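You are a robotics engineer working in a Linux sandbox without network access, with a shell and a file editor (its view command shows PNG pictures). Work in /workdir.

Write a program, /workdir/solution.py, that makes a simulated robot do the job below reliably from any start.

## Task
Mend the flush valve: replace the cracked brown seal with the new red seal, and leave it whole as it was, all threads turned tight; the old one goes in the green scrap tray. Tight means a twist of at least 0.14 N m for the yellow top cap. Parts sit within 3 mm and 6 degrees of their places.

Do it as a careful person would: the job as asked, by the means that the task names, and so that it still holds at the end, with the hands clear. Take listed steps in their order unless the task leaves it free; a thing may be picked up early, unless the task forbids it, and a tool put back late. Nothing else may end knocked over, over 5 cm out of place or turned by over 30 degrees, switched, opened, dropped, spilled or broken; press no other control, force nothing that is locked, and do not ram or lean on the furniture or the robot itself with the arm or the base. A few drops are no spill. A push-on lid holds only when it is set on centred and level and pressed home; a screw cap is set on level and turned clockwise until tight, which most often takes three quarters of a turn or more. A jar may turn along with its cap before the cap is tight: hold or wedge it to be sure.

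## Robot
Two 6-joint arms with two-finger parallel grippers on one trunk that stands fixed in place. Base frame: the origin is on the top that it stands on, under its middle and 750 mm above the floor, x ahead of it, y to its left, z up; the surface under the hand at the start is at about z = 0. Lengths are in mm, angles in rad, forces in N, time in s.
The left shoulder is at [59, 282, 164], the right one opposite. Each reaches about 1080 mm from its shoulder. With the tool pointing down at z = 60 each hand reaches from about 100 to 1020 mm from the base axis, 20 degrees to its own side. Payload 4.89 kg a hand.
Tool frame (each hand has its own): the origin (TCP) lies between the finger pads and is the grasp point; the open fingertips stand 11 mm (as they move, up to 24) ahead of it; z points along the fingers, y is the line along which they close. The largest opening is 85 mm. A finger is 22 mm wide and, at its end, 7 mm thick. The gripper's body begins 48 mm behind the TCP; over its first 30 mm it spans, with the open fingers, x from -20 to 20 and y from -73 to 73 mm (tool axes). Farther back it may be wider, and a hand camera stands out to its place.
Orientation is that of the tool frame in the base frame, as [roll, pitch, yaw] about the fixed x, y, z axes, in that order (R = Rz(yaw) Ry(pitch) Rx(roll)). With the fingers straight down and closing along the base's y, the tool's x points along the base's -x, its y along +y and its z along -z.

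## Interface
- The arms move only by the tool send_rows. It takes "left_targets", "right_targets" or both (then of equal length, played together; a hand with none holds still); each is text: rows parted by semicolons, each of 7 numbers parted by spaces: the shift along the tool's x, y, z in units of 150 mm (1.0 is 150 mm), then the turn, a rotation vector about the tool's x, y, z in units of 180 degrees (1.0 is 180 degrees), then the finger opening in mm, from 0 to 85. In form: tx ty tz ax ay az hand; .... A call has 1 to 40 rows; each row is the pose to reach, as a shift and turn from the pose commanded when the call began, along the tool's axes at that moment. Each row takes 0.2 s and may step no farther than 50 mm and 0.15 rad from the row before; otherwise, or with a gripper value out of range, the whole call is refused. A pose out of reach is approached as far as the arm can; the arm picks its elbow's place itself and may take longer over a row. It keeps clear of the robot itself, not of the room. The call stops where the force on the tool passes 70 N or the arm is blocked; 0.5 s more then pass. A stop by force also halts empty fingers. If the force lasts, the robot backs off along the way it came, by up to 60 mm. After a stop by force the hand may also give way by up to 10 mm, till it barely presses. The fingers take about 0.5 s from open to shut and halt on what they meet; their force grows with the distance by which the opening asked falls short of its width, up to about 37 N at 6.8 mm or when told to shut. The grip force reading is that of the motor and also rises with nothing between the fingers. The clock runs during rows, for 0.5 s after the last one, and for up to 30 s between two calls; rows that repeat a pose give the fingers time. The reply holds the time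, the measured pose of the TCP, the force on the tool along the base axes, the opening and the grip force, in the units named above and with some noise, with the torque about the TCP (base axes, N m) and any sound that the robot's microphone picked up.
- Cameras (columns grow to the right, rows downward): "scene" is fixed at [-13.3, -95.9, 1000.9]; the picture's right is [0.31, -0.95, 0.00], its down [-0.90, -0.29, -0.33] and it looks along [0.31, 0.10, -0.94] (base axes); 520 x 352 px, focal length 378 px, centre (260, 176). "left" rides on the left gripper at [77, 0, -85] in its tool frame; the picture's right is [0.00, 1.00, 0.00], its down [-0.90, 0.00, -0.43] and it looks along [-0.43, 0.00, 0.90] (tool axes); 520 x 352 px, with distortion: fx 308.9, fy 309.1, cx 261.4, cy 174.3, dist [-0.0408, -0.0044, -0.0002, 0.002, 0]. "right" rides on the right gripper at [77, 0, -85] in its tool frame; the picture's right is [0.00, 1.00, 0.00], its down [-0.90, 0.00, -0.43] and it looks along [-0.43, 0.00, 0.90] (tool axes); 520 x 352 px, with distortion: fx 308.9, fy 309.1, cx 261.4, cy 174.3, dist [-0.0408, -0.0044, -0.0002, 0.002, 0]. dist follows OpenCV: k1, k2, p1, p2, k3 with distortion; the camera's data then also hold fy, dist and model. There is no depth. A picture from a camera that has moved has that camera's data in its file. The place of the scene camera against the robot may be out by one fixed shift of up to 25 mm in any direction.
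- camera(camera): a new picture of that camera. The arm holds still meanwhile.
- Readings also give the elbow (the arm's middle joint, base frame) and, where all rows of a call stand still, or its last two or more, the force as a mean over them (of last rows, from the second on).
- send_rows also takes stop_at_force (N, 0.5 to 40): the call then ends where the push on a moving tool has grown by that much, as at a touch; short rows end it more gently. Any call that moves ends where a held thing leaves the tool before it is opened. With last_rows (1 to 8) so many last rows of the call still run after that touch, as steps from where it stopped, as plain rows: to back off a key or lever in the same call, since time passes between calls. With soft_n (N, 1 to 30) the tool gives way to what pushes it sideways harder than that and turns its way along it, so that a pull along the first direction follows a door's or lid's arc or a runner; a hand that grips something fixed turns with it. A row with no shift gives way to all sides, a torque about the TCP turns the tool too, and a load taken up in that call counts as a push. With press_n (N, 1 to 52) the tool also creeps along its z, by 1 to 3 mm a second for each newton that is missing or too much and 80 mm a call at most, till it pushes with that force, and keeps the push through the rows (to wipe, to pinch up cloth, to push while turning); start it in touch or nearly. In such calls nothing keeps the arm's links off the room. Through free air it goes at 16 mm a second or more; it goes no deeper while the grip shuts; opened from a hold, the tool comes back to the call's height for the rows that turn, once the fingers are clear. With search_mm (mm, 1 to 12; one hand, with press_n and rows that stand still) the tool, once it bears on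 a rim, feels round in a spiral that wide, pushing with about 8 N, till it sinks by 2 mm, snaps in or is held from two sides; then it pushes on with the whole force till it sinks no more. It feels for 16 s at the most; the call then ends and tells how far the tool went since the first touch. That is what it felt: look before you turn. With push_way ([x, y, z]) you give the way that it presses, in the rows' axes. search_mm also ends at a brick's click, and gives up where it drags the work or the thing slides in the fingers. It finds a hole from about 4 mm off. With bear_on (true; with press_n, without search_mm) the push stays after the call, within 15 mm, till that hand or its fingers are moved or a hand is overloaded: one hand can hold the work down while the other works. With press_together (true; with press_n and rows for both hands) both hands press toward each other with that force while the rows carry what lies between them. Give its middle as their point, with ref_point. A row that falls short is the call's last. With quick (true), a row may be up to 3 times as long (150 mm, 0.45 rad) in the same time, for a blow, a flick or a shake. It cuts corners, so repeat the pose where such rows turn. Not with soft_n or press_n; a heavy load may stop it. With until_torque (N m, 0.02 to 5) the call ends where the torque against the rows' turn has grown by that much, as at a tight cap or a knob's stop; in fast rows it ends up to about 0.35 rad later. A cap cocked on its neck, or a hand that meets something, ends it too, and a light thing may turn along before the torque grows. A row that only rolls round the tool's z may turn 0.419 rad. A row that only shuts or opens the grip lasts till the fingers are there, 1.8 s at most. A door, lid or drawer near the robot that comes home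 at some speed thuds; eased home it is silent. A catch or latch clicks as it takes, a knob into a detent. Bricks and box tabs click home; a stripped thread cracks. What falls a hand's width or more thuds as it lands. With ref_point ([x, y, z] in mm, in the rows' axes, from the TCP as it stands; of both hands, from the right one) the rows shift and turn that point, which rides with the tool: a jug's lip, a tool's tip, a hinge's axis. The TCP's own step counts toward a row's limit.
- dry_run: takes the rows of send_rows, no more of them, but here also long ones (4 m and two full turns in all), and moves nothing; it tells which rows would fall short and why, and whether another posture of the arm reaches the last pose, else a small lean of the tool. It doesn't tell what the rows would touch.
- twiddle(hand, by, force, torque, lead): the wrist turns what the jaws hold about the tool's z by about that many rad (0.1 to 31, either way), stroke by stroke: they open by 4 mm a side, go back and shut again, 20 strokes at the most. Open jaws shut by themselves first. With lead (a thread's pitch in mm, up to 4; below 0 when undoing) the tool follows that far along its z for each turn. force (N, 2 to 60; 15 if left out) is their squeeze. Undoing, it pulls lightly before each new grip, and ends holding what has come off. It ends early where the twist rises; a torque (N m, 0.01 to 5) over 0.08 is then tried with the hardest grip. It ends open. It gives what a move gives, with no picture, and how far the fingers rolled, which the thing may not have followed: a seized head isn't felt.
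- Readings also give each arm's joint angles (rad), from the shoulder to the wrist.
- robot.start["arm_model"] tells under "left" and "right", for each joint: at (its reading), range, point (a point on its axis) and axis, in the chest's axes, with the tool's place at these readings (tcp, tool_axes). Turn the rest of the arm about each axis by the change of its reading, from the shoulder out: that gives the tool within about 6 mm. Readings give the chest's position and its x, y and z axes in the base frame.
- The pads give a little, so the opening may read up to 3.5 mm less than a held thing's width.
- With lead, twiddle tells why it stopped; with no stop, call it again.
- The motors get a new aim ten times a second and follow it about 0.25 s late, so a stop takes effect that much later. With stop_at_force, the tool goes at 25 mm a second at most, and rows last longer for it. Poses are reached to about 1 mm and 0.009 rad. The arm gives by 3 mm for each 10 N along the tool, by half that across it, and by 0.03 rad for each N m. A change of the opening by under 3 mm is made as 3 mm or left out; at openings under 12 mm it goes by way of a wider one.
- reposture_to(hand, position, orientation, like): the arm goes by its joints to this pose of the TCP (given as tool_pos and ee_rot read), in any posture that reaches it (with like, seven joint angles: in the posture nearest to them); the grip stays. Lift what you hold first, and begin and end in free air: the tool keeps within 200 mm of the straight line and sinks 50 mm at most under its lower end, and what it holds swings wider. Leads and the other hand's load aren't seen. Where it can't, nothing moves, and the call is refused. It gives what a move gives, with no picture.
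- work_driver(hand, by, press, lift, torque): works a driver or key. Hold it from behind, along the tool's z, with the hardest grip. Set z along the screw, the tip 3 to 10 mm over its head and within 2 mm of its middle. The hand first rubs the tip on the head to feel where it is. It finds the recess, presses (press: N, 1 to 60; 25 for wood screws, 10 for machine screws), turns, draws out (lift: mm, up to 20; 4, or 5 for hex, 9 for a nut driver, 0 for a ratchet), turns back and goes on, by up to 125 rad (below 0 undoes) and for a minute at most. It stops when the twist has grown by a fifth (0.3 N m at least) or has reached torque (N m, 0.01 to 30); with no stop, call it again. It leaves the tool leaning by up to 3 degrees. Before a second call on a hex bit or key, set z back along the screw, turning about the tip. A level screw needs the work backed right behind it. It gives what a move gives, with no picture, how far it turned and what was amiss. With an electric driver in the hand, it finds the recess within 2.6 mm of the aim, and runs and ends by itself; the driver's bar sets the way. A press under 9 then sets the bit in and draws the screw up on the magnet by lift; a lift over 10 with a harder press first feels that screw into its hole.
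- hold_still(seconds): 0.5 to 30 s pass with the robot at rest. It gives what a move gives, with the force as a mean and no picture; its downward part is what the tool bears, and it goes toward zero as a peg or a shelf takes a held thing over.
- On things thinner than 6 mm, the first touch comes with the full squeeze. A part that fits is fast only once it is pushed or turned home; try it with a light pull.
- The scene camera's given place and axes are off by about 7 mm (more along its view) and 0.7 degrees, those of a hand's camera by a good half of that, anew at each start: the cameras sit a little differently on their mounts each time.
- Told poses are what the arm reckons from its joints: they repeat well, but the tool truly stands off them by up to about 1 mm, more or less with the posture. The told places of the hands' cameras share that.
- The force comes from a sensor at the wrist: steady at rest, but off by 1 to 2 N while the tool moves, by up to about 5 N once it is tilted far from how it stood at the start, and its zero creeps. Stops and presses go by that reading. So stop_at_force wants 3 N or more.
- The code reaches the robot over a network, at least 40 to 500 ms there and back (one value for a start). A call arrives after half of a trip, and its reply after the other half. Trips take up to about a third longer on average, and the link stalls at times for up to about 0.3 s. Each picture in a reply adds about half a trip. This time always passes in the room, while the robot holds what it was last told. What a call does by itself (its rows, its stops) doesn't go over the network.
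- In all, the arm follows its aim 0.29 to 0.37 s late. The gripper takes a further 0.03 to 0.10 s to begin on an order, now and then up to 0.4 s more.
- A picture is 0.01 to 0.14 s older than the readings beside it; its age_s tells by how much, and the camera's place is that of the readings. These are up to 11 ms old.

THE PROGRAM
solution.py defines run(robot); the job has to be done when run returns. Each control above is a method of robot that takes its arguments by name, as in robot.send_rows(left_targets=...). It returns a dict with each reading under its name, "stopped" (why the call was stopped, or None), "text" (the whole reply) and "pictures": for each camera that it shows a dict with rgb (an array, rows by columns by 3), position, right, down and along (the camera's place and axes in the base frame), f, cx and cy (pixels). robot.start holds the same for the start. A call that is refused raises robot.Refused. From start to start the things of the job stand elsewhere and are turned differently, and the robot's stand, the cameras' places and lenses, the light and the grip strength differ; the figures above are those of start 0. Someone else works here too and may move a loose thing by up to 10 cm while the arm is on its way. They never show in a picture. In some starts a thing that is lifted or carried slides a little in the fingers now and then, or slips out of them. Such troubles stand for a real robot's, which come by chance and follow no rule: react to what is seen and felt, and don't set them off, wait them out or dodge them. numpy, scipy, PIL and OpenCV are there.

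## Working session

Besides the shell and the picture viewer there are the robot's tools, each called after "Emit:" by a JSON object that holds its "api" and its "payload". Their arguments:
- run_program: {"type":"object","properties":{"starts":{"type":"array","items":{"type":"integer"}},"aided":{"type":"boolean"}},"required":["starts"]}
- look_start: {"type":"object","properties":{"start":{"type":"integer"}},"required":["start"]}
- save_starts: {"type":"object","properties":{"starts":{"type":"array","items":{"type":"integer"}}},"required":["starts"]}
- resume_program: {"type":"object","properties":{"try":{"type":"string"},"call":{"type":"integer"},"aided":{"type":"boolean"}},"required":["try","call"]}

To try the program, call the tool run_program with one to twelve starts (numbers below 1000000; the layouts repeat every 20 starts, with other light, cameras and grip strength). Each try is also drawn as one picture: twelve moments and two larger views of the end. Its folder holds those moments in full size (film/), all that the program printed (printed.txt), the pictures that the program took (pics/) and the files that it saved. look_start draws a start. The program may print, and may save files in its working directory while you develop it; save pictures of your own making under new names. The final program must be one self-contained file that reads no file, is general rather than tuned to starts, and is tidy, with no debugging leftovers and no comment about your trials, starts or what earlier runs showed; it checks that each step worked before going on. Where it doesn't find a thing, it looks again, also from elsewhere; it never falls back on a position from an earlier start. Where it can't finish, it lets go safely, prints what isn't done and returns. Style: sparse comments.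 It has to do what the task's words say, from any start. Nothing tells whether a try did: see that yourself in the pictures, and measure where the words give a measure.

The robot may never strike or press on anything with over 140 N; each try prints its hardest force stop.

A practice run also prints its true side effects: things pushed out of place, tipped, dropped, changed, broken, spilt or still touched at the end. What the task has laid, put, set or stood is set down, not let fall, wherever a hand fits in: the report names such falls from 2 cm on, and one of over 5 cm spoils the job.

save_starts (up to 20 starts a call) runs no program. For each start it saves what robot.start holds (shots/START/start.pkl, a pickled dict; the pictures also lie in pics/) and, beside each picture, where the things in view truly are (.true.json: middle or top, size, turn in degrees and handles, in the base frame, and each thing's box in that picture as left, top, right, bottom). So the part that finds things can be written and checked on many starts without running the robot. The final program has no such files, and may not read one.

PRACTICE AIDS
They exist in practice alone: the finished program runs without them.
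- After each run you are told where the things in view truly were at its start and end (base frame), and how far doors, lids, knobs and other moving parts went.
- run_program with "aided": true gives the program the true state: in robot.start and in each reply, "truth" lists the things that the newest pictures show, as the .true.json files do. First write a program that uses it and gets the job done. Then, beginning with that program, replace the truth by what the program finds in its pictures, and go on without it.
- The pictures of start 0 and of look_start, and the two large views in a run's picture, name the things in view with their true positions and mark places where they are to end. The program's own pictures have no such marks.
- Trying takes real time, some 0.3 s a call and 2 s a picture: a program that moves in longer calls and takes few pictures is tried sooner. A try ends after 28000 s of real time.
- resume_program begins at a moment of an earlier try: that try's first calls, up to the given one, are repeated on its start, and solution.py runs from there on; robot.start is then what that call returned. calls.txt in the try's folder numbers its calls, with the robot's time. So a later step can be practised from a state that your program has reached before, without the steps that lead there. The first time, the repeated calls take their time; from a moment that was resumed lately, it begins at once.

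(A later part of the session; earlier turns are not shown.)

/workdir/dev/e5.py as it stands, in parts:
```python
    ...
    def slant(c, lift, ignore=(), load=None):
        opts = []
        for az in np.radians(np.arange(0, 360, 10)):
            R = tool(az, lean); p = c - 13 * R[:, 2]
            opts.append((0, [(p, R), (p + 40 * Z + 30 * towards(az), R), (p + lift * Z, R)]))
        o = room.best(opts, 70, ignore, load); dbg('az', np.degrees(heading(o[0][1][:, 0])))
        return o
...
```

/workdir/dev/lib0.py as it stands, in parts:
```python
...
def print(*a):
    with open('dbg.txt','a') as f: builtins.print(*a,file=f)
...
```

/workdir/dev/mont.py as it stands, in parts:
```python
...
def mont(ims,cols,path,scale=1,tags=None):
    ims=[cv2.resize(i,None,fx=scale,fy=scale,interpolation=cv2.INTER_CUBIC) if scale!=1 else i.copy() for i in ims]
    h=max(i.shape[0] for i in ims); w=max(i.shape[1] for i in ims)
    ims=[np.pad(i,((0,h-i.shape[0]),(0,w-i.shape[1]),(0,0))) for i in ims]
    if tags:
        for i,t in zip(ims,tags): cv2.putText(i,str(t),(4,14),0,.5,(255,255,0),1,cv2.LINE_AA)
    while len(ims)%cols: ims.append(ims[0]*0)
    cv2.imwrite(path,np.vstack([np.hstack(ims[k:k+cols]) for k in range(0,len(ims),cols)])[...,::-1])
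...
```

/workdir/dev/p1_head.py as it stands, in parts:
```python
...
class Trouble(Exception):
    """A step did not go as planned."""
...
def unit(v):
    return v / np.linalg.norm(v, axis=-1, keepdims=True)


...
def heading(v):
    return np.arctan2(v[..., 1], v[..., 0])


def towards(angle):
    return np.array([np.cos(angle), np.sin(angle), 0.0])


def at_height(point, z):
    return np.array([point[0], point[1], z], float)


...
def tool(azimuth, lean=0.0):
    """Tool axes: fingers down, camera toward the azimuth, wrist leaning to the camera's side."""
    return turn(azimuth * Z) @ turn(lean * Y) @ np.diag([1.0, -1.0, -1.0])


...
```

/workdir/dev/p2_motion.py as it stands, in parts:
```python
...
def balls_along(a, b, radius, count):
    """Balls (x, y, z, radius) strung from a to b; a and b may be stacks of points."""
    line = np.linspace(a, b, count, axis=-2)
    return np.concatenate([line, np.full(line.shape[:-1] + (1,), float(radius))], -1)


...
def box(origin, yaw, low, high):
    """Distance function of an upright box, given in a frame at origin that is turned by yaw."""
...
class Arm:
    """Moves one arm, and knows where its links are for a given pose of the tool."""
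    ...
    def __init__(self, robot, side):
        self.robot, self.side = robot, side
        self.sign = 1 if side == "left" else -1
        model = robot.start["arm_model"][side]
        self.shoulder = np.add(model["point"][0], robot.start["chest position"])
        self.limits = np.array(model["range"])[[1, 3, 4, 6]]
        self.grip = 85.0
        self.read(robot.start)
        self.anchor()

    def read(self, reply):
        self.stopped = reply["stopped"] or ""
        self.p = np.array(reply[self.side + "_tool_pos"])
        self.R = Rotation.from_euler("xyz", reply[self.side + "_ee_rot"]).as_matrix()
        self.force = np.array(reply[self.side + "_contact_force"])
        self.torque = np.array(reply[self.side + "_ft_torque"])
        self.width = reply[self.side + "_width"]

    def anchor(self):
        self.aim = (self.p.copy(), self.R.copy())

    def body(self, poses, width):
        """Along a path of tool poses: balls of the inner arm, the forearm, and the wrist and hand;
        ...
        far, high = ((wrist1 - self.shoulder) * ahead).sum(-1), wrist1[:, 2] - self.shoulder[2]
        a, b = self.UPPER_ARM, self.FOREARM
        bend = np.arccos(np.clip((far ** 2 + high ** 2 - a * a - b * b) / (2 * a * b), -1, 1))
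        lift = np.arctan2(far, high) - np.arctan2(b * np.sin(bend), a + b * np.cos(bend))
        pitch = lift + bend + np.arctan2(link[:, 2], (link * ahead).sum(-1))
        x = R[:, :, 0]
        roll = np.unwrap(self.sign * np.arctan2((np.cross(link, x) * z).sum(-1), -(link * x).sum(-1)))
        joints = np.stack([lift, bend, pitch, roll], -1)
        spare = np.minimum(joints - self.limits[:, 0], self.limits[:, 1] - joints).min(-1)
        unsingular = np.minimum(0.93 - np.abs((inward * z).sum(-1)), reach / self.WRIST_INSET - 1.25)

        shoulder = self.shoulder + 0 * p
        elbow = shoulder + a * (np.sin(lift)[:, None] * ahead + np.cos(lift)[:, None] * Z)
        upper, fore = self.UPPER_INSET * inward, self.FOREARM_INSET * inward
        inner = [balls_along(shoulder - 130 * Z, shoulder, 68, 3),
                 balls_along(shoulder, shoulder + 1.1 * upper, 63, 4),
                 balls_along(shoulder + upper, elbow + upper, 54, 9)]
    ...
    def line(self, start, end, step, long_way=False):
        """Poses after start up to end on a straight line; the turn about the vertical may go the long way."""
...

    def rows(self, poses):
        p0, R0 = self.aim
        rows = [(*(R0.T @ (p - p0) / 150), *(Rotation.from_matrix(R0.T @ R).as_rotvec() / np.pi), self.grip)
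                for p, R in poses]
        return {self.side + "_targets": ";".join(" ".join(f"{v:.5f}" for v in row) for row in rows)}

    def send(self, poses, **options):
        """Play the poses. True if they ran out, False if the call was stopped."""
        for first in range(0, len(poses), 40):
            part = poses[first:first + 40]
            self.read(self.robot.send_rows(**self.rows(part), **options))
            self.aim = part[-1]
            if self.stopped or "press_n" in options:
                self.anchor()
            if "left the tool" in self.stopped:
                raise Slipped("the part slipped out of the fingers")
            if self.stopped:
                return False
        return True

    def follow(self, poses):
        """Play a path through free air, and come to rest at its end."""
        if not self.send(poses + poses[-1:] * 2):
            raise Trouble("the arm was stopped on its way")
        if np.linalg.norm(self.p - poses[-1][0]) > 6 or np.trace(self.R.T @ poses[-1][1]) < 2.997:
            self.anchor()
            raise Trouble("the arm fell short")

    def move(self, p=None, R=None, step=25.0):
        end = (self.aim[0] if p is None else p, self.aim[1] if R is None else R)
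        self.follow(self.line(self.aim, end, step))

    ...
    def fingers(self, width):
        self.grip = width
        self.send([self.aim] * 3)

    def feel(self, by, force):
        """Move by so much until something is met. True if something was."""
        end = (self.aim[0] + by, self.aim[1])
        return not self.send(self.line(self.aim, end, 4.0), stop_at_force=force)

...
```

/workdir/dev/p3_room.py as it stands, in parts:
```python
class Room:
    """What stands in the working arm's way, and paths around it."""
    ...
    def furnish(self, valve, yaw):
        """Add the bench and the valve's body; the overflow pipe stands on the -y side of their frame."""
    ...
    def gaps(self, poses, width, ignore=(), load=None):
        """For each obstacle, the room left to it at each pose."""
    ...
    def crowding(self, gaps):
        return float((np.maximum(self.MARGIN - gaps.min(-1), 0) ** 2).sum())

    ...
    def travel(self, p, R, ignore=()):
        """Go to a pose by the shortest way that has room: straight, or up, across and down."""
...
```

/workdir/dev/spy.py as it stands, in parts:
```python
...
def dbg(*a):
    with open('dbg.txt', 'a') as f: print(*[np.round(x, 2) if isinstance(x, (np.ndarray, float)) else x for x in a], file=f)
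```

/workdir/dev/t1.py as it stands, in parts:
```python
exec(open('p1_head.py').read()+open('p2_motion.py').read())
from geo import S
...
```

```bash
cd /workdir/dev; cat p3_room.py spy.py e5.py; cat mont.py geo.py
```

```text
class Room:
    """What stands in the working arm's way, and paths around it."""

    MARGIN = 22.0

    def __init__(self, arm, idle):
        self.arm = arm
        self.robot_parts = np.concatenate([MAST] + [balls[0] for balls in idle.body([idle.aim], 85)[:3]])
        self.solids = {"table": lambda points: points[..., 2]}
        self.load = np.zeros((0, 4))

    def furnish(self, valve, yaw):
        """Add the bench and the valve's body; the overflow pipe stands on the -y side of their frame."""
        axes = turn(yaw * Z)
        origin = at_height(valve, 0)
        leaflet_foot, leaflet_face = origin + axes @ (172, 0, 0), axes @ (-0.81, 0, 0.59)
        behind = box(origin, yaw, (172, -320, 0), (500, 300, 268))
        self.solids.update(
            board=box(origin, yaw, (-95, -260, 0), (155, 240, BOARD)),
            block=box(origin, yaw, (-49, -101, 0), (49, 51, 44)),
            guides=box(origin, yaw, (-34, -92, 0), (34, -52, 62)),
            flange=cylinder(origin, Z, 45, 0, 48),
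            dome=cylinder(origin, Z, 32, 0, 58),
            rod=cylinder(origin, Z, 6, 0, ROD_TOP),
            pipe=cylinder(origin + axes @ (0, -70, 0), Z, 14, 0, 178),
            leaflet=lambda points: np.maximum((points - leaflet_foot) @ leaflet_face, behind(points)),
            wall=box(origin, yaw, (400, -2000, 0), (900, 2000, 2000)),
            shelf=box(origin, yaw, (110, -2000, 598), (900, 2000, 800)))

    def gaps(self, poses, width, ignore=(), load=None):
        """For each obstacle, the room left to it at each pose."""
        inner, middle, outer, spare = self.arm.body(poses, width)
        p, R = (np.array(column) for column in zip(*poses))
        held = placed(self.load if load is None else load, p, R)
        moving = np.concatenate([middle, outer, held], 1)
        gaps = [spare, gap(inner, moving[:, middle.shape[1]:]),
                gap(np.concatenate([inner, moving], 1), self.robot_parts)]
        gaps += [(solid(moving[..., :3]) - moving[..., 3]).min(-1)
                 for name, solid in self.solids.items() if name not in ignore]
        return np.array(gaps)

    def crowding(self, gaps):
        return float((np.maximum(self.MARGIN - gaps.min(-1), 0) ** 2).sum())

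    def best(self, options, width, ignore=(), load=None):
        """The roomiest of the options, each (cost, poses); None if none has room."""
        ranked = []
        for cost, poses in options:
            gaps = self.gaps(poses, width, ignore, load)
            if gaps.min() > 0:
                ranked.append((cost + self.crowding(gaps), poses))
        return min(ranked, key=lambda option: option[0])[1] if ranked else None

    def travel(self, p, R, ignore=()):
        """Go to a pose by the shortest way that has room: straight, or up, across and down."""
        arm, goal = self.arm, (p, R)
        p0, R0 = arm.aim
        routes = [[goal]]
        for height in sorted({max(p0[2], p[2])} | {h for h in range(65, 306, 30) if h > min(p0[2], p[2])}):
            up, over = at_height(p0, max(p0[2], height)), at_height(p, max(p[2], height))
            routes.append([(up, R0), (over, R), goal])
            for side in (90 * X, -70 * X):
                routes.append([(up, R0), (at_height((p0 + p) / 2 + side, height), R0), (over, R), goal])
        width = max(arm.width, arm.grip)
        needed = np.minimum(self.gaps([arm.aim], width, ignore), self.gaps([goal], width, ignore))[:, 0]
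        needed = np.minimum(needed - 1.5, 6)
        ranked = []
        for long_way in (False, True):
            for route in routes:
                path = [arm.aim]
                for stop in route:
                    turning = stop[1] is R and path[-1][1] is not R
                    if turning or np.linalg.norm(stop[0] - path[-1][0]) > 0.5:
                        path += arm.line(path[-1], stop, 25.0, long_way and turning)[:-1] + [stop] * 2
                gaps = self.gaps(path, width, ignore)
                if (gaps.min(-1) >= needed).all():
                    length = np.linalg.norm(np.diff([point for point, _ in path], axis=0), axis=1).sum()
                    ranked.append((length + self.crowding(gaps) / 2, path))
            if ranked:
                break
        for _, path in sorted(ranked, key=lambda option: option[0])[:5]:
            sample = path[::-1][::len(path) // 40 + 1][::-1]
            if "fall short" not in arm.robot.dry_run(**arm.rows(sample))["text"]:
                return arm.follow(path)
        raise Trouble("there is no clear way for the arm")


import pickle as _pickle
class Spy:
    def __init__(s, robot):
        s.r = robot; s.log = []; s.tag = ''
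        s.start = robot.start; s.Refused = robot.Refused
        s.log.append(dict(call='start', tag='', rep=robot.start))
    def __getattr__(s, name):
        def call(**kw):
            rep = getattr(s.r, name)(**kw)
            s.log.append(dict(call=name, tag=s.tag, kw={k: v for k, v in kw.items() if 'targets' not in k}, rep=rep))
            if name != 'dry_run' and rep.get('stopped') and 'as was asked' not in rep['stopped']: dbg('   STOP', rep['time_s'], rep['stopped'][:110])
            if name == 'dry_run' and 'fall short' in rep['text']: dbg('   DRY', rep['text'][:200])
            return rep
        return call
    def save(s):
        _pickle.dump(s.log, open('log.pkl', 'wb'))
def dbg(*a):
    with open('dbg.txt', 'a') as f: print(*[np.round(x, 2) if isinstance(x, (np.ndarray, float)) else x for x in a], file=f)

BOARD, ROD_TOP = 8.0, 192.0
CAP, TUBE, FLOAT, OLD, NEW, BODY, TRAY = 'yellow top cap', 'grey lift tube', 'blue float', 'cracked brown seal', 'new red seal', 'flush valve body', 'green scrap tray'
def run(robot):
    robot = Spy(robot)
    try: job(robot)
    except Trouble as e:
        dbg('TROUBLE', e, robot.tag, A.p)
        robot.hold_still(seconds=3)
        try:
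            A.grip = 85; A.anchor(); A.move(at_height(A.p, max(A.p[2], 250))); robot.camera(camera='left')
        except Trouble: pass
        robot.camera(camera='scene')
    finally: robot.save()
def job(robot):
    global A
    A, I = Arm(robot, 'left'), Arm(robot, 'right')
    def look(tag, name=None, held=False):
        robot.tag = tag
        for cam in ('left', 'scene', 'right'):
            rep = robot.camera(camera=cam)
            if name is None: return
            t = [x for x in rep['truth'] if x['name'] == name]
            if t:
                c = np.array(t[0]['centre'])
                if held: dbg(tag, name, 'in hand', (A.R.T @ (c - A.p)).round(), 'tilt', t[0]['tilt'], 'w', A.width, 'yaw', round(np.degrees(wrap(np.radians(t[0]['yaw']) - heading(A.R[:, 1])))))
                return c
        raise Trouble('unseen ' + name)
    V = np.array([x for x in robot.start['truth'] if x['name'] == CAP][0]['centre']); V[2] = 0
    D = tool(np.pi)
    for a in (A, I): a.move(np.array([min(a.p[0], 340), a.p[1], a.p[2]]))
    I.move(np.array([340, -340, I.p[2]])); I.move(at_height(I.p, 272))
    A.move(at_height(A.p, 272))
    room = Room(A, I); room.furnish(V, 0)
    room.solids['stack'] = cylinder(V, Z, 28, 0, 201)
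    room.solids['tray'] = box(V, 0, (-75, 110, 0), (45, 220, 34))
    room.travel(V + 260 * Z, D); look('above')
    for az in (90, 270):
        room.travel(V + 255 * Z, tool(np.radians(az))); look(f'above{az}')
    room.travel(V + 240 * Z, D)
    A.grip = 60; A.move(V + 203 * Z); look('atcap')
    for i in range(4):
        A.twiddle(by=-25, force=30, lead=-3)
        if A.width < 38: break
    A.grip = 0; look('capoff', CAP, 1)
    A.shift(20 * Z); A.move(R=D); look('capup', CAP, 1)
    P = V + [115, -30, 0]
    room.load = np.array([[0, 0, 12, 20.]])
    room.travel(P + 50 * Z, D); look('caplow', CAP, 1)
    A.feel(-25 * Z, 5); A.fingers(60); A.shift(60 * Z); room.load = np.zeros((0, 4)); look('capset')
    room.solids['stack'] = cylinder(V, Z, 28, 0, 178)
    room.travel(V + 240 * Z, D); c = look('nocap', TUBE); c[2] = 0
    A.grip = 40; A.move(c + 185 * Z); A.fingers(0); look('griptube', TUBE, 1); del room.solids['stack']
    A.shift(118 * Z); look('tubeup', TUBE, 1)
    B = V + [115, -100, 0]; tl = np.r_[balls_along((0, 0, 42), (0, 0, 42), 28, 1), balls_along((-18, 0, 103), (18, 0, 103), 4, 5), balls_along((0, -18, 103), (0, 18, 103), 4, 5)]
    room.load = tl
    room.travel(B + 130 * Z, D); look('tubelow', TUBE, 1)
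    A.feel(-25 * Z, 5); A.fingers(60); A.shift(60 * Z); room.load = np.zeros((0, 4)); look('tubeset')
    room.solids['tube'] = cylinder(B, Z, 27, 0, 108)
    lean = np.radians(32)
    def slant(c, lift, ignore=(), load=None):
        opts = []
        for az in np.radians(np.arange(0, 360, 10)):
            R = tool(az, lean); p = c - 13 * R[:, 2]
            opts.append((0, [(p, R), (p + 40 * Z + 30 * towards(az), R), (p + lift * Z, R)]))
        o = room.best(opts, 70, ignore, load); dbg('az', np.degrees(heading(o[0][1][:, 0])))
        return o
    A.grip = 70
    room.travel(V + 240 * Z, D); c = look('rod', OLD)
    o = slant(c, 125, ['dome']); room.travel(*o[1]); look('preold'); A.move(*o[0]); A.fingers(0); look('gripold', OLD, 1)
    A.shift(128 * Z); look('oldup', OLD, 1)
    sl = np.array([[*(o[0][1].T @ (20 * towards(a)) + [0, 0, 13]), 6] for a in np.arange(8) * np.pi / 4]); room.load = sl
    t = look('x', TRAY)
    o = slant(at_height(t, 45), 0); room.travel(*o[0]); look('oldlow', OLD, 1); t2 = look('x', TRAY); dbg('tray', t - V, t2 - V)
    A.feel(-35 * Z, 5); A.fingers(70); A.shift(70 * Z); room.load = np.zeros((0, 4)); look('intray')
    room.travel(V + [-10, -170, 220], D); c = look('newfar', NEW); dbg('new', c - V)
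    o = slant(c, 40); room.travel(*o[1]); c2 = look('prenew', NEW); dbg('new', c2 - V)
    if apart(c, c2) > 2: o = slant(c2, 40); room.travel(*o[1])
    A.move(*o[0]); A.fingers(0); look('gripnew', NEW, 1); A.shift(40 * Z); look('newup', NEW, 1); room.load = sl
    o = slant(V + 75 * Z, 135, ['dome'], np.zeros((0, 4))); room.travel(*o[2]); c = look('newover', NEW, 1); b = look('x', BODY) + [0, 19, 0]
    A.shift(at_height(b - c, 0))
    for i in range(3):
        A.feel(-(A.p[2] - 78) * Z, 6)
        if A.p[2] < 92: break
    else: raise Trouble('seal stuck')
    look('seated', NEW, 1); A.fingers(70); room.load = np.zeros((0, 4)); A.move(*o[1]); look('afterseal'); A.grip = 60
    room.travel(B + 200 * Z, D); c = look('tubefar', TUBE); dbg('tube', c - B)
    room.travel(c + 100 * Z, D); c2 = look('pretube', TUBE); dbg('tube', c2 - B)
    A.move(c2 + 100 * Z); A.move(c2 + 57 * Z); A.fingers(0); look('griptube2', TUBE, 1); del room.solids['tube']; A.shift(30 * Z); look('tubeup2', TUBE, 1); room.load = tl
    room.travel(at_height(b, 304), D); c = look('tubeover', TUBE, 1); A.shift(at_height(b - c, 0))
    for i in range(3):
        A.feel(-(A.p[2] - 175) * Z, 6)
        if A.p[2] < 195: break
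    else: raise Trouble('tube stuck')
    look('tubeon', TUBE, 1); A.fingers(60); room.load = np.zeros((0, 4)); A.move(V + 240 * Z); look('aftertube'); room.solids['stack'] = cylinder(V, Z, 28, 0, 178)
    room.travel(P + 160 * Z, D); c = look('capfar', CAP); dbg('cap', c - P)
    room.travel(c + 70 * Z, D); c2 = look('precap', CAP); dbg('cap', c2 - P)
    A.move(c2 + 70 * Z); A.move(c2 + 14 * Z); A.fingers(0); look('gripcap2', CAP, 1); A.shift(30 * Z); look('capup2', CAP, 1); room.load = np.array([[0, 0, 12, 20.]])
    room.travel(at_height(b, 232), D); c = look('capover', CAP, 1); A.shift(at_height(b - c, 0))
    A.feel(-30 * Z, 5); look('capon', CAP, 1)
    for i in range(3):
        A.twiddle(by=25, force=30, lead=3, torque=.25)
        if A.stopped: break
    A.grip = 60; A.move(V + 250 * Z); look('end'); dbg('DONE')
import sys,pickle,cv2,numpy as np
def mont(ims,cols,path,scale=1,tags=None):
    ims=[cv2.resize(i,None,fx=scale,fy=scale,interpolation=cv2.INTER_CUBIC) if scale!=1 else i.copy() for i in ims]
    h=max(i.shape[0] for i in ims); w=max(i.shape[1] for i in ims)
    ims=[np.pad(i,((0,h-i.shape[0]),(0,w-i.shape[1]),(0,0))) for i in ims]
    if tags:
        for i,t in zip(ims,tags): cv2.putText(i,str(t),(4,14),0,.5,(255,255,0),1,cv2.LINE_AA)
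    while len(ims)%cols: ims.append(ims[0]*0)
    cv2.imwrite(path,np.vstack([np.hstack(ims[k:k+cols]) for k in range(0,len(ims),cols)])[...,::-1])
if __name__=='__main__':
    log=pickle.load(open(sys.argv[1]+'/log.pkl','rb'))
    cols=int(sys.argv[2]); sc=float(sys.argv[3])
    idx=[int(a) for a in sys.argv[4:]] or range(len(log))
    mont([log[i]['pic']['rgb'] for i in idx],cols,'/workdir/v/a.png',sc,[f"{i} {log[i]['tag']}" for i in idx])
import numpy as np, cv2, pickle, json
def ray(pic,u,v):
    K=np.array([[pic['f'],0,pic['cx']],[0,pic.get('fy',pic['f']),pic['cy']],[0,0,1]])
    x,y=cv2.undistortPoints(np.array([[[u,v]]],float),K,np.array(pic.get('dist',[0]*5),float))[0,0]
    return pic['right']*x+pic['down']*y+pic['along']
def atz(pic,u,v,z):
    r=ray(pic,u,v); return pic['position']+r*(z-pic['position'][2])/r[2]
def proj(pic,P):
    d=np.atleast_2d(P)-pic['position']; c=np.stack([d@pic['right'],d@pic['down'],d@pic['along']],-1)
    K=np.array([[pic['f'],0,pic['cx']],[0,pic.get('fy',pic['f']),pic['cy']],[0,0,1]])
    return cv2.projectPoints(c,np.zeros(3),np.zeros(3),K,np.array(pic.get('dist',[0]*5),float))[0][:,0]
S=lambda i:pickle.load(open(f'/workdir/shots/{i}/start.pkl','rb'))
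def T(i): return {t['name']:t for t in json.load(open(f'/workdir/shots/{i}/pics/000_scene.true.json'))['things']}
```

```bash
cd /workdir/dev; cat > t2.py <<'E'
import pickle,sys
exec(open('p1_head.py').read()+open('p2_motion.py').read().replace("spare = np.minimum(joints","self.J=joints; spare = np.minimum(joints"))
log=pickle.load(open('../runs/008_start19/log.pkl','rb'))
class R: start=log[0]['rep']
print(np.round(R.start['arm_model']['left']['range'],2))
A=Arm(R,'left')
for l in log:
    r=l['rep']
    if 'left_tool_pos' in r:
        A.read(r); A.body([(A.p,A.R)],85); print(l['call'],l['tag'],A.p,round(np.degrees(heading(A.R[:,0]))),r['left_joint angles'],A.J.round(3))
E
python3 t2.py
```

```text
[[-2.97  2.97]
 [-1.66  1.95]
 [ 0.    0.  ]
 [ 0.03  2.86]
 [-1.15  4.76]
 [-2.97  2.97]
 [-3.05  3.05]]
start  [513.3 282.1 272.1] -180 [0.009, -0.072, 0.0, 1.833, 1.759, 1.571, 0.009] [[-0.072  1.832  1.76   0.009]]
send_rows  [340.5 281.8 272.4] -180 [0.014, -0.515, 0.0, 2.135, 1.621, 1.571, 0.016] [[-0.514  2.135  1.621  0.015]]
send_rows  [340.6 281.8 272.5] -180 [0.014, -0.515, 0.0, 2.135, 1.621, 1.571, 0.016] [[-0.513  2.135  1.621  0.015]]
send_rows  [340.6 281.8 272.5] -180 [0.014, -0.515, 0.0, 2.135, 1.621, 1.571, 0.016] [[-0.513  2.135  1.621  0.015]]
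send_rows  [340.6 281.8 272.5] -180 [0.014, -0.515, 0.0, 2.135, 1.621, 1.571, 0.016] [[-0.513  2.135  1.621  0.015]]
send_rows  [340.6 281.8 272.5] -180 [0.014, -0.515, 0.0, 2.135, 1.621, 1.571, 0.016] [[-0.513  2.135  1.621  0.015]]
send_rows  [155.4  45.3 259.7] -180 [0.969, -0.293, 0.0, 2.042, 1.749, 1.571, 0.969] [[-0.294  2.042  1.748  0.967]]
send_rows above [155.1  45.3 255.1] 90 [0.967, -0.291, 0.0, 2.051, 1.759, 1.569, -0.599] [[-0.292  2.052  1.759 -0.6  ]]
hold_still above90 [155.1  45.2 255.1] 90 [0.967, -0.291, 0.0, 2.051, 1.759, 1.569, -0.599] [[-0.291  2.052  1.76  -0.6  ]]
send_rows above90 [155.1  45.3 255.1] 90 [0.967, -0.291, 0.0, 2.051, 1.759, 1.569, -0.599] [[-0.292  2.052  1.759 -0.6  ]]
```

```bash
cd /workdir/dev; python3 - <<'E'
s=open('p2_motion.py').read()
old=s[s.index("    def rows(self, poses):"):s.index("    def send(self")]
new='''    def rows(self, poses):
        p0, R0 = self.aim
        rows, last = [], np.zeros(3)
        for p, R in poses:
            vector = Rotation.from_matrix(R0.T @ R).as_rotvec() / np.pi
            last = vector if np.linalg.norm(vector - last) < 1 else vector - 2 * unit(vector)
            rows.append(" ".join(f"{v:.5f}" for v in (*(R0.T @ (p - p0) / 150), *last, self.grip)))
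        return {self.side + "_targets": ";".join(rows)}

'''
open('p2_motion.py','w').write(s.replace(old,new))
E
cat p1_head.py p2_motion.py p3_room.py spy.py e5.py > ../solution.py
```

```text
(no output)
```

Emit:
{"api": "run_program", "payload": {"starts": [19,2], "aided": true}}

```text
start 19: the program ran to its end; ended at 279 s after 110 calls; force stops 0; side effects: none; picture: runs/009_start19/film.png
truly, at the start (base frame, mm): new red seal middle [125.0, -145.0, 25.0], turned -90.0 degrees; grey lift tube middle [155.0, 45.0, 128.0], turned -90.0 degrees; blue float middle [155.0, 45.0, 141.0], turned -90.0 degrees; yellow top cap middle [155.0, 45.0, 190.0], turned -90.0 degrees; cracked brown seal middle [155.0, 45.0, 75.0], turned -90.0 degrees; valve scrap top [140.0, 210.0, 12.0], turned -90.0 degrees; flush valve leaflet middle [431.0, -14.0, 133.0], turned -89.0 degrees; pale blue wash basin middle [430.0, -537.0, 50.0], turned -90.0 degrees; small orange t-shirt middle [429.0, -546.0, 36.0], its own corners (two of the hem, then the upper outer ends) [[515.0, -532.0, 6.0], [437.0, -550.0, 5.0], [381.0, -447.0, 5.0], [486.0, -620.0, 5.0]], the middle of its top edge [339.0, -518.0, 6.0], 21% lying open
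truly, at the end (base frame, mm): new red seal middle [154.0, 46.0, 75.0], turned 50.0 degrees; grey lift tube middle [266.0, 146.0, 32.0], turned 31.0 degrees; blue float middle [277.0, 136.0, 34.0], turned 45.0 degrees; yellow top cap middle [271.0, 14.0, 19.0], turned -89.0 degrees; cracked brown seal middle [139.0, 210.0, 15.0], turned -135.0 degrees; valve scrap top [140.0, 210.0, 12.0], turned -90.0 degrees; flush valve body middle [155.0, 27.0, 103.0], turned -90.0 degrees; valve repair board middle [185.0, 35.0, 31.0], turned -90.0 degrees; small orange t-shirt middle [429.0, -546.0, 36.0], its own corners (two of the hem, then the upper outer ends) [[515.0, -532.0, 6.0], [437.0, -550.0, 5.0], [381.0, -447.0, 5.0], [486.0, -620.0, 5.0]], the middle of its top edge [339.0, -518.0, 6.0], 21% lying open; pale blue wash basin middle [430.0, -537.0, 50.0], turned -90.0 degrees; green scrap tray middle [140.0, 210.0, 21.0], turned -90.0 degrees; flush valve leaflet middle [431.0, -14.0, 133.0], turned -89.0 degrees

start 2: the program ran to its end; ended at 221 s after 62 calls; force stops 0; side effects: valve seal worn was dropped, not set down; picture: runs/009_start2/film.png
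truly, at the start (base frame, mm): new red seal middle [225.0, 5.0, 25.0], turned -90.0 degrees; grey lift tube middle [255.0, 195.0, 128.0], turned -90.0 degrees; blue float middle [255.0, 195.0, 141.0], turned -90.0 degrees; yellow top cap middle [255.0, 195.0, 190.0], turned -90.0 degrees; cracked brown seal middle [255.0, 195.0, 75.0], turned -90.0 degrees; valve scrap top [240.0, 360.0, 12.0], turned -90.0 degrees; small orange t-shirt middle [529.0, -396.0, 36.0], its own corners (two of the hem, then the upper outer ends) [[615.0, -382.0, 6.0], [537.0, -400.0, 5.0], [481.0, -297.0, 5.0], [586.0, -470.0, 5.0]], the middle of its top edge [439.0, -368.0, 6.0], 21% lying open; pale blue wash basin middle [530.0, -387.0, 50.0], turned -90.0 degrees; flush valve body middle [255.0, 176.0, 103.0], turned -90.0 degrees; green scrap tray middle [240.0, 360.0, 21.0], turned -90.0 degrees; valve repair board middle [285.0, 185.0, 31.0], turned -90.0 degrees; flush valve leaflet middle [541.0, 170.0, 133.0], turned -92.0 degrees
truly, at the end (base frame, mm): new red seal middle [225.0, 5.0, 25.0], turned -90.0 degrees; grey lift tube middle [338.0, 98.0, 58.0], turned -100.0 degrees; blue float middle [338.0, 98.0, 71.0], turned -99.0 degrees; yellow top cap middle [371.0, 164.0, 19.0], turned -90.0 degrees; cracked brown seal middle [254.0, 196.0, 75.0], turned -88.0 degrees; valve scrap top [240.0, 360.0, 12.0], turned -90.0 degrees; flush valve body middle [255.0, 177.0, 103.0], turned -89.0 degrees; valve repair board middle [285.0, 185.0, 31.0], turned -90.0 degrees; green scrap tray middle [240.0, 360.0, 21.0], turned -90.0 degrees; small orange t-shirt middle [529.0, -396.0, 36.0], its own corners (two of the hem, then the upper outer ends) [[615.0, -382.0, 6.0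], [537.0, -400.0, 5.0], [481.0, -297.0, 5.0], [586.0, -470.0, 5.0]], the middle of its top edge [439.0, -368.0, 6.0], 21% lying open; pale blue wash basin middle [530.0, -387.0, 50.0], turned -90.0 degrees; flush valve leaflet middle [541.0, 170.0, 133.0], turned -92.0 degrees; clothes peg jaw middle [283.0, -716.0, 110.0], turned to -0.0 degrees (shut 0.0, open 18.0); clothes peg middle [294.0, -717.0, 110.0], turned -98.0 degrees; clothes peg middle [257.0, -719.0, 110.0], turned -81.0 degrees; peg tray middle [220.0, -720.0, 118.0], turned -90.0 degrees
truly, parts that move: clothes peg jaw turns from 0 (shut) to 18 (open) degrees: -0 at the start, -0 to -0 on the way, -0 at the end
```

```bash
cd /workdir; for d in runs/009_start*; do echo $d; cat $d/dbg.txt | tr -s ' ' | cut -c1-130; done; cat runs/009_start2/printed.txt
```

```text
runs/009_start19
 STOP 138.5 it has come off its thread and is still held
capoff yellow top cap in hand [-1. -0. 13.] tilt 1 w 36.0 yaw -178
capup yellow top cap in hand [-1. 0. 13.] tilt 1 w 36.0 yaw -179
caplow yellow top cap in hand [-1. 0. 14.] tilt 1 w 36.0 yaw -179
griptube grey lift tube in hand [ 1. -1. 57.] tilt 0 w 22.0 yaw -180
tubeup grey lift tube in hand [ 0. 0. 57.] tilt 0 w 21.5 yaw -172
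tubelow grey lift tube in hand [ 7. 1. 57.] tilt 10 w 22.0 yaw -171
az 40.0
gripold cracked brown seal in hand [-0. -0. 14.] tilt 1 w 52.8 yaw -40
oldup cracked brown seal in hand [-0. 0. 13.] tilt 1 w 52.5 yaw -40
az 0.0
oldlow cracked brown seal in hand [ 1. -0. 13.] tilt 1 w 51.9 yaw -43
tray [-15. 165. 21.] [-15. 165. 21.]
new [ -30. -190. 25.]
az 0.0
new [ -30. -190. 25.]
gripnew new red seal in hand [ 1. -0. 12.] tilt 2 w 53.6 yaw 0
newup new red seal in hand [ 1. 0. 12.] tilt 2 w 53.6 yaw 0
az 140.0
newover new red seal in hand [ 2. 0. 13.] tilt 2 w 53.6 yaw 0
seated new red seal in hand [ 2. 0. 12.] tilt 2 w 53.6 yaw 0
tube [-16. 2. 58.]
tube [-16. 2. 58.]
griptube2 grey lift tube in hand [-0. -0. 57.] tilt 0 w 21.5 yaw -171
tubeup2 grey lift tube in hand [ 0. 1. 57.] tilt 0 w 21.5 yaw -171
tubeover grey lift tube in hand [-4. -1. 57.] tilt 5 w 21.5 yaw -170
TROUBLE tube stuck tubeover [151.4 46.2 299.3]
runs/009_start2
 STOP 146.9 it has come off its thread and is still held
capoff yellow top cap in hand [ 0. -0. 13.] tilt 1 w 36.0 yaw 180
capup yellow top cap in hand [-0. -1. 14.] tilt 1 w 36.0 yaw 180
caplow yellow top cap in hand [-1. -1. 13.] tilt 1 w 36.0 yaw 180
griptube grey lift tube in hand [-0. -0. 58.] tilt 0 w 22.1 yaw -179
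tubeup grey lift tube in hand [-0. 0. 58.] tilt 0 w 22.1 yaw -178
tubelow grey lift tube in hand [14. 1. 56.] tilt 19 w 22.1 yaw 172
az 80.0
gripold cracked brown seal in hand [-0. 0. 13.] tilt 3 w 52.3 yaw -77
oldup cracked brown seal in hand [-0. 0. 13.] tilt 3 w 52.3 yaw -77
az 60.0
TROUBLE there is no clear way for the arm x [255. 201.9 214. ]
```

```bash
cd /workdir/dev; cat > show.py <<'E'
import sys,pickle
from mont import mont
def pics(run,cam=None):
    log=pickle.load(open(f'/workdir/runs/{run}/log.pkl','rb'))
    return [(i,l['tag'],c,p) for i,l in enumerate(log) for c,p in (l['rep'].get('pictures') or {}).items() if cam in (None,c) and l['call']!='start']
if __name__=='__main__':
    cols=int(sys.argv[1]); sc=float(sys.argv[2]); ims=[];tags=[]
    for a in sys.argv[3:]:
        run,_,sel=a.partition(':')
        P=pics(run)
        if not sel: print([(i,t,c[0]) for i,t,c,p in P]); continue
        for s in sel.split(','):
            m=[x for x in P if x[1]==s or str(x[0])==s][:1]
            for i,t,c,p in m: ims.append(p['rgb']); tags.append(f'{run[-7:]} {i} {t}')
    if ims: mont(ims,cols,'/workdir/v/a.png',sc,tags)
E
python3 show.py 3 1 009_start2:tubeup,tubelow,tubeset 009_start19:tubeup,tubelow,tubeover; cat ../runs/009_start2/calls.txt | sed -n 20,40p
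```

```text
20 146.9 s twiddle
21 147.3 s camera
22 149.3 s send_rows
23 154.1 s send_rows
24 154.6 s camera
25 155.4 s dry_run
26 159.8 s send_rows
27 160.1 s camera
28 162.6 s send_rows
29 164.4 s send_rows
30 166.6 s send_rows
31 166.9 s camera
32 167.7 s dry_run
33 171.5 s send_rows
34 171.9 s camera
35 174.1 s send_rows
36 175.8 s send_rows
37 176.2 s camera
38 179.4 s send_rows
39 179.7 s camera
40 180.5 s dry_run
```

View /workdir/v/a.png

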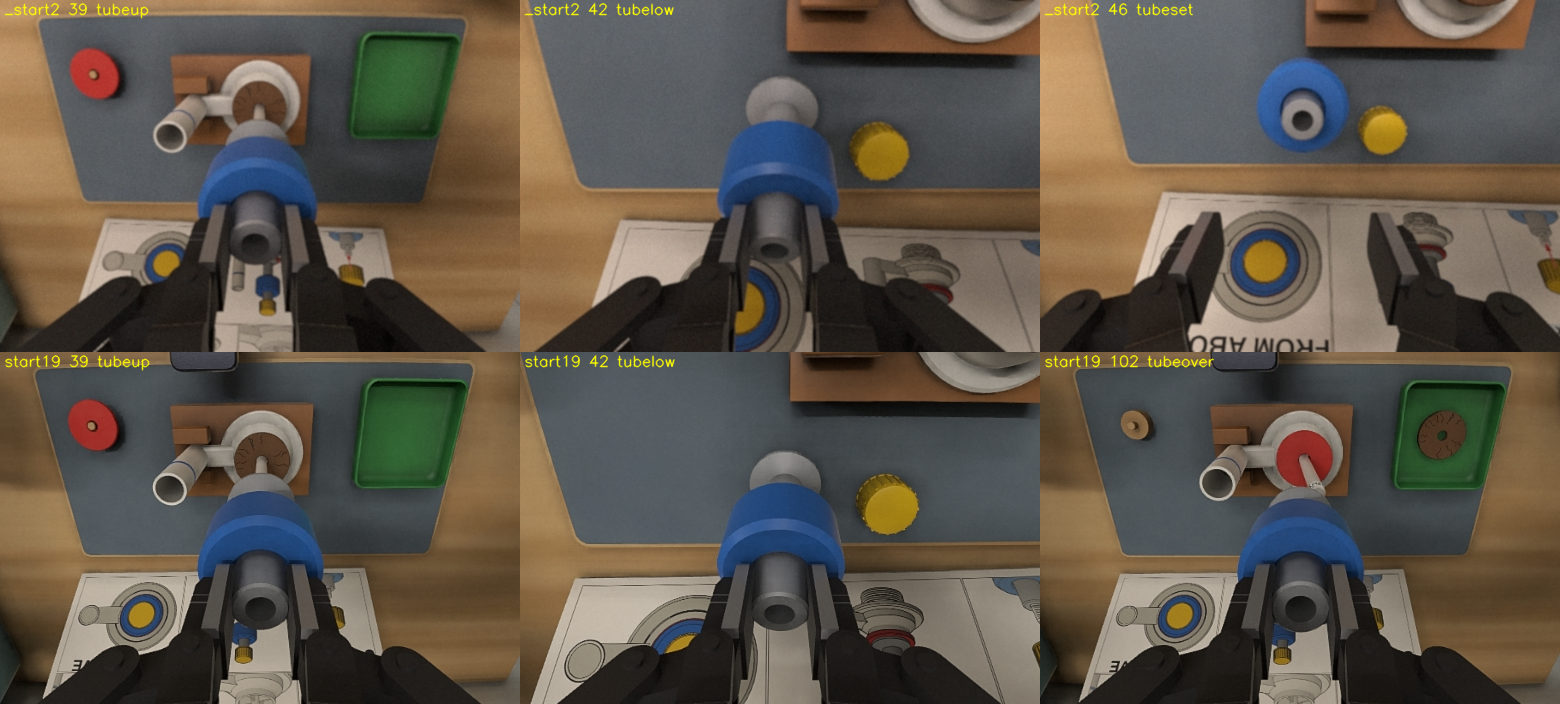

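```bash
cd /workdir/dev; cat > t2.py <<'E'
import pickle,sys
BOARD, ROD_TOP = 8.0, 192.0
exec(open('p1_head.py').read()+open('p2_motion.py').read()+open('p3_room.py').read())
log=pickle.load(open('../runs/009_start2/log.pkl','rb'))
class R:
    start=log[0]['rep']
    def dry_run(**k): return dict(text='')
A=Arm(R,'left'); I=Arm(R,'right'); I.aim=(np.array([340,-340,272.]),tool(np.pi))
V=np.array([255,195,0.]); room=Room(A,I); room.furnish(V,0)
room.solids['tray'] = box(V, 0, (-75, 110, 0), (45, 220, 34))
A.follow=lambda path: print(np.round([p for p,_ in path])[:8].tolist())
A.aim=(V+303*Z,tool(np.pi)); A.grip=0; A.width=22
room.load=np.r_[balls_along((0, 0, 42), (0, 0, 42), 28, 1), balls_along((-18, 0, 103), (18, 0, 103), 4, 5), balls_along((0, -18, 103), (0, 18, 103), 4, 5)]
room.travel(V+[115,-100,130],tool(np.pi))
print([ (l['call'],l['tag'],l['rep'].get('text','')[:150]) for l in log[-9:] if l['call']=='dry_run'])
lean=np.radians(32); R0=tool(np.radians(80),lean); R1=tool(np.radians(60),lean)
room.load=np.array([[*(R0.T @ (20 * towards(a)) + [0, 0, 13]), 6] for a in np.arange(8) * np.pi / 4])
A.aim=(np.array([255,201.9,214]),R0); A.width=52
g=(np.array([240,360,45])-13*R1[:,2],R1)
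print(['spare','self','robot']+list(room.solids))
for q in (A.aim,(at_height(g[0],214),R1),g): print(room.gaps([q],52)[:,0].round())
E
python3 t2.py
```

```text
[[255.0, 195.0, 303.0], [269.0, 182.0, 288.0], [284.0, 170.0, 274.0], [298.0, 158.0, 259.0], [312.0, 145.0, 244.0], [327.0, 132.0, 229.0], [341.0, 120.0, 214.0], [356.0, 108.0, 200.0]]
[]
['spare', 'self', 'robot', 'table', 'board', 'block', 'guides', 'flange', 'dome', 'rod', 'pipe', 'leaflet', 'wall', 'shelf', 'tray']
[ 88.  79. 145. 193. 185. 149. 139. 145. 135.  11.  38. 228. 322. 145.
 185.]
[ 28.   9.  63. 193. 185. 179. 237. 180. 179. 134. 197. 221. 301. 129.
 159.]
[ 28.  41. 145.  35.  27.  89. 192.  95. 108. 134. 196. 127. 301. 261.
   1.]
```

```bash
cd /workdir/dev; python3 - <<'E'
s=open('p3_room.py').read()
old=s[s.index("    def travel(self"):]
new='''    def routes(self, start, goal):
        """Ways from pose to pose as lists of stops: straight, or up, across and down."""
        (p0, R0), (p1, R1) = start, goal
        if not len(self.load):
            yield [goal]
        lowest = min(p0[2], p1[2])
        for height in sorted({max(p0[2], p1[2])} | {h for h in range(65, 306, 30) if h > lowest}):
            up, over = (at_height(p0, max(p0[2], height)), R0), (at_height(p1, max(p1[2], height)), R1)
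            yield [up, over, goal]
            for side in (90 * X, -70 * X):
                for R in (R0, R1):
                    yield [up, (at_height((p0 + p1) / 2 + side, height), R), over, goal]

    def trace(self, start, route, step, long_way):
        path = [start]
        for stop in route:
            turning = not np.allclose(stop[1], path[-1][1], atol=1e-4)
            if turning or np.linalg.norm(stop[0] - path[-1][0]) > 0.3:
                path += self.arm.line(path[-1], stop, step, long_way and turning) + [stop]
        return path

    def plan(self, goal, ignore=()):
        """The shortest path to a pose that has room and that the arm can follow, or None."""
        arm, start = self.arm, self.arm.aim
        width = max(arm.width, arm.grip)
        needed = np.minimum(self.gaps([start], width, ignore), self.gaps([goal], width, ignore))[:, 0]
        needed = np.minimum(needed - 1.5, 6)
        for long_way in (False, True):
            ranked = []
            for route in self.routes(start, goal):
                path = self.trace(start, route, 25.0, long_way)
                gaps = self.gaps(path, width, ignore)
                if (gaps.min(-1) >= needed).all():
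                    length = np.linalg.norm(np.diff([p for p, _ in path], axis=0), axis=1).sum()
                    ranked.append((length + self.crowding(gaps) / 2, route, path))
            for _, route, path in sorted(ranked, key=lambda option: option[0]):
                gaps = self.gaps(self.trace(start, route, 5.0, long_way), width, ignore)
                sample = path[::-1][::len(path) // 40 + 1][::-1]
                if (gaps.min(-1) >= needed).all():
                    if "fall short" not in arm.robot.dry_run(**arm.rows(sample))["text"]:
                        return path
        return None

    def travel(self, p, R, ignore=()):
        path = self.plan((p, R), ignore)
        if path is None:
            raise Trouble("there is no clear way for the arm")
        self.arm.follow(path)
'''
open('p3_room.py','w').write(s.replace(old,new))
s=open('e5.py').read()
s=s.replace("o = slant(at_height(t, 45), 0)","o = slant(at_height(t, 50), 170)").replace("A.feel(-35 * Z, 5); A.fingers(70)","A.feel(-40 * Z, 5); A.fingers(70)")
s=s.replace("tl = np.r_[","tl = np.r_[balls_along((0,0,60),(0,0,90),14,4), balls_along((-13,-13,103),(13,13,103),4,4), balls_along((13,-13,103),(-13,13,103),4,4),")
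s=s.replace("A.grip = 85; A.anchor(); A.move(at_height(A.p, max(A.p[2], 250)))","A.anchor(); A.move(at_height(A.p, max(A.p[2], 250)))")
s=s.replace("if held: dbg(tag, name, 'in hand', (A.R.T @ (c - A.p)).round(), 'tilt'","if held: dbg(tag, (A.R.T @ (c - A.p)).round().astype(int).tolist(), 'tilt'")
open('e5.py','w').write(s)
E
cat p1_head.py p2_motion.py p3_room.py spy.py e5.py > ../solution.py
```

```text
(no output)
```

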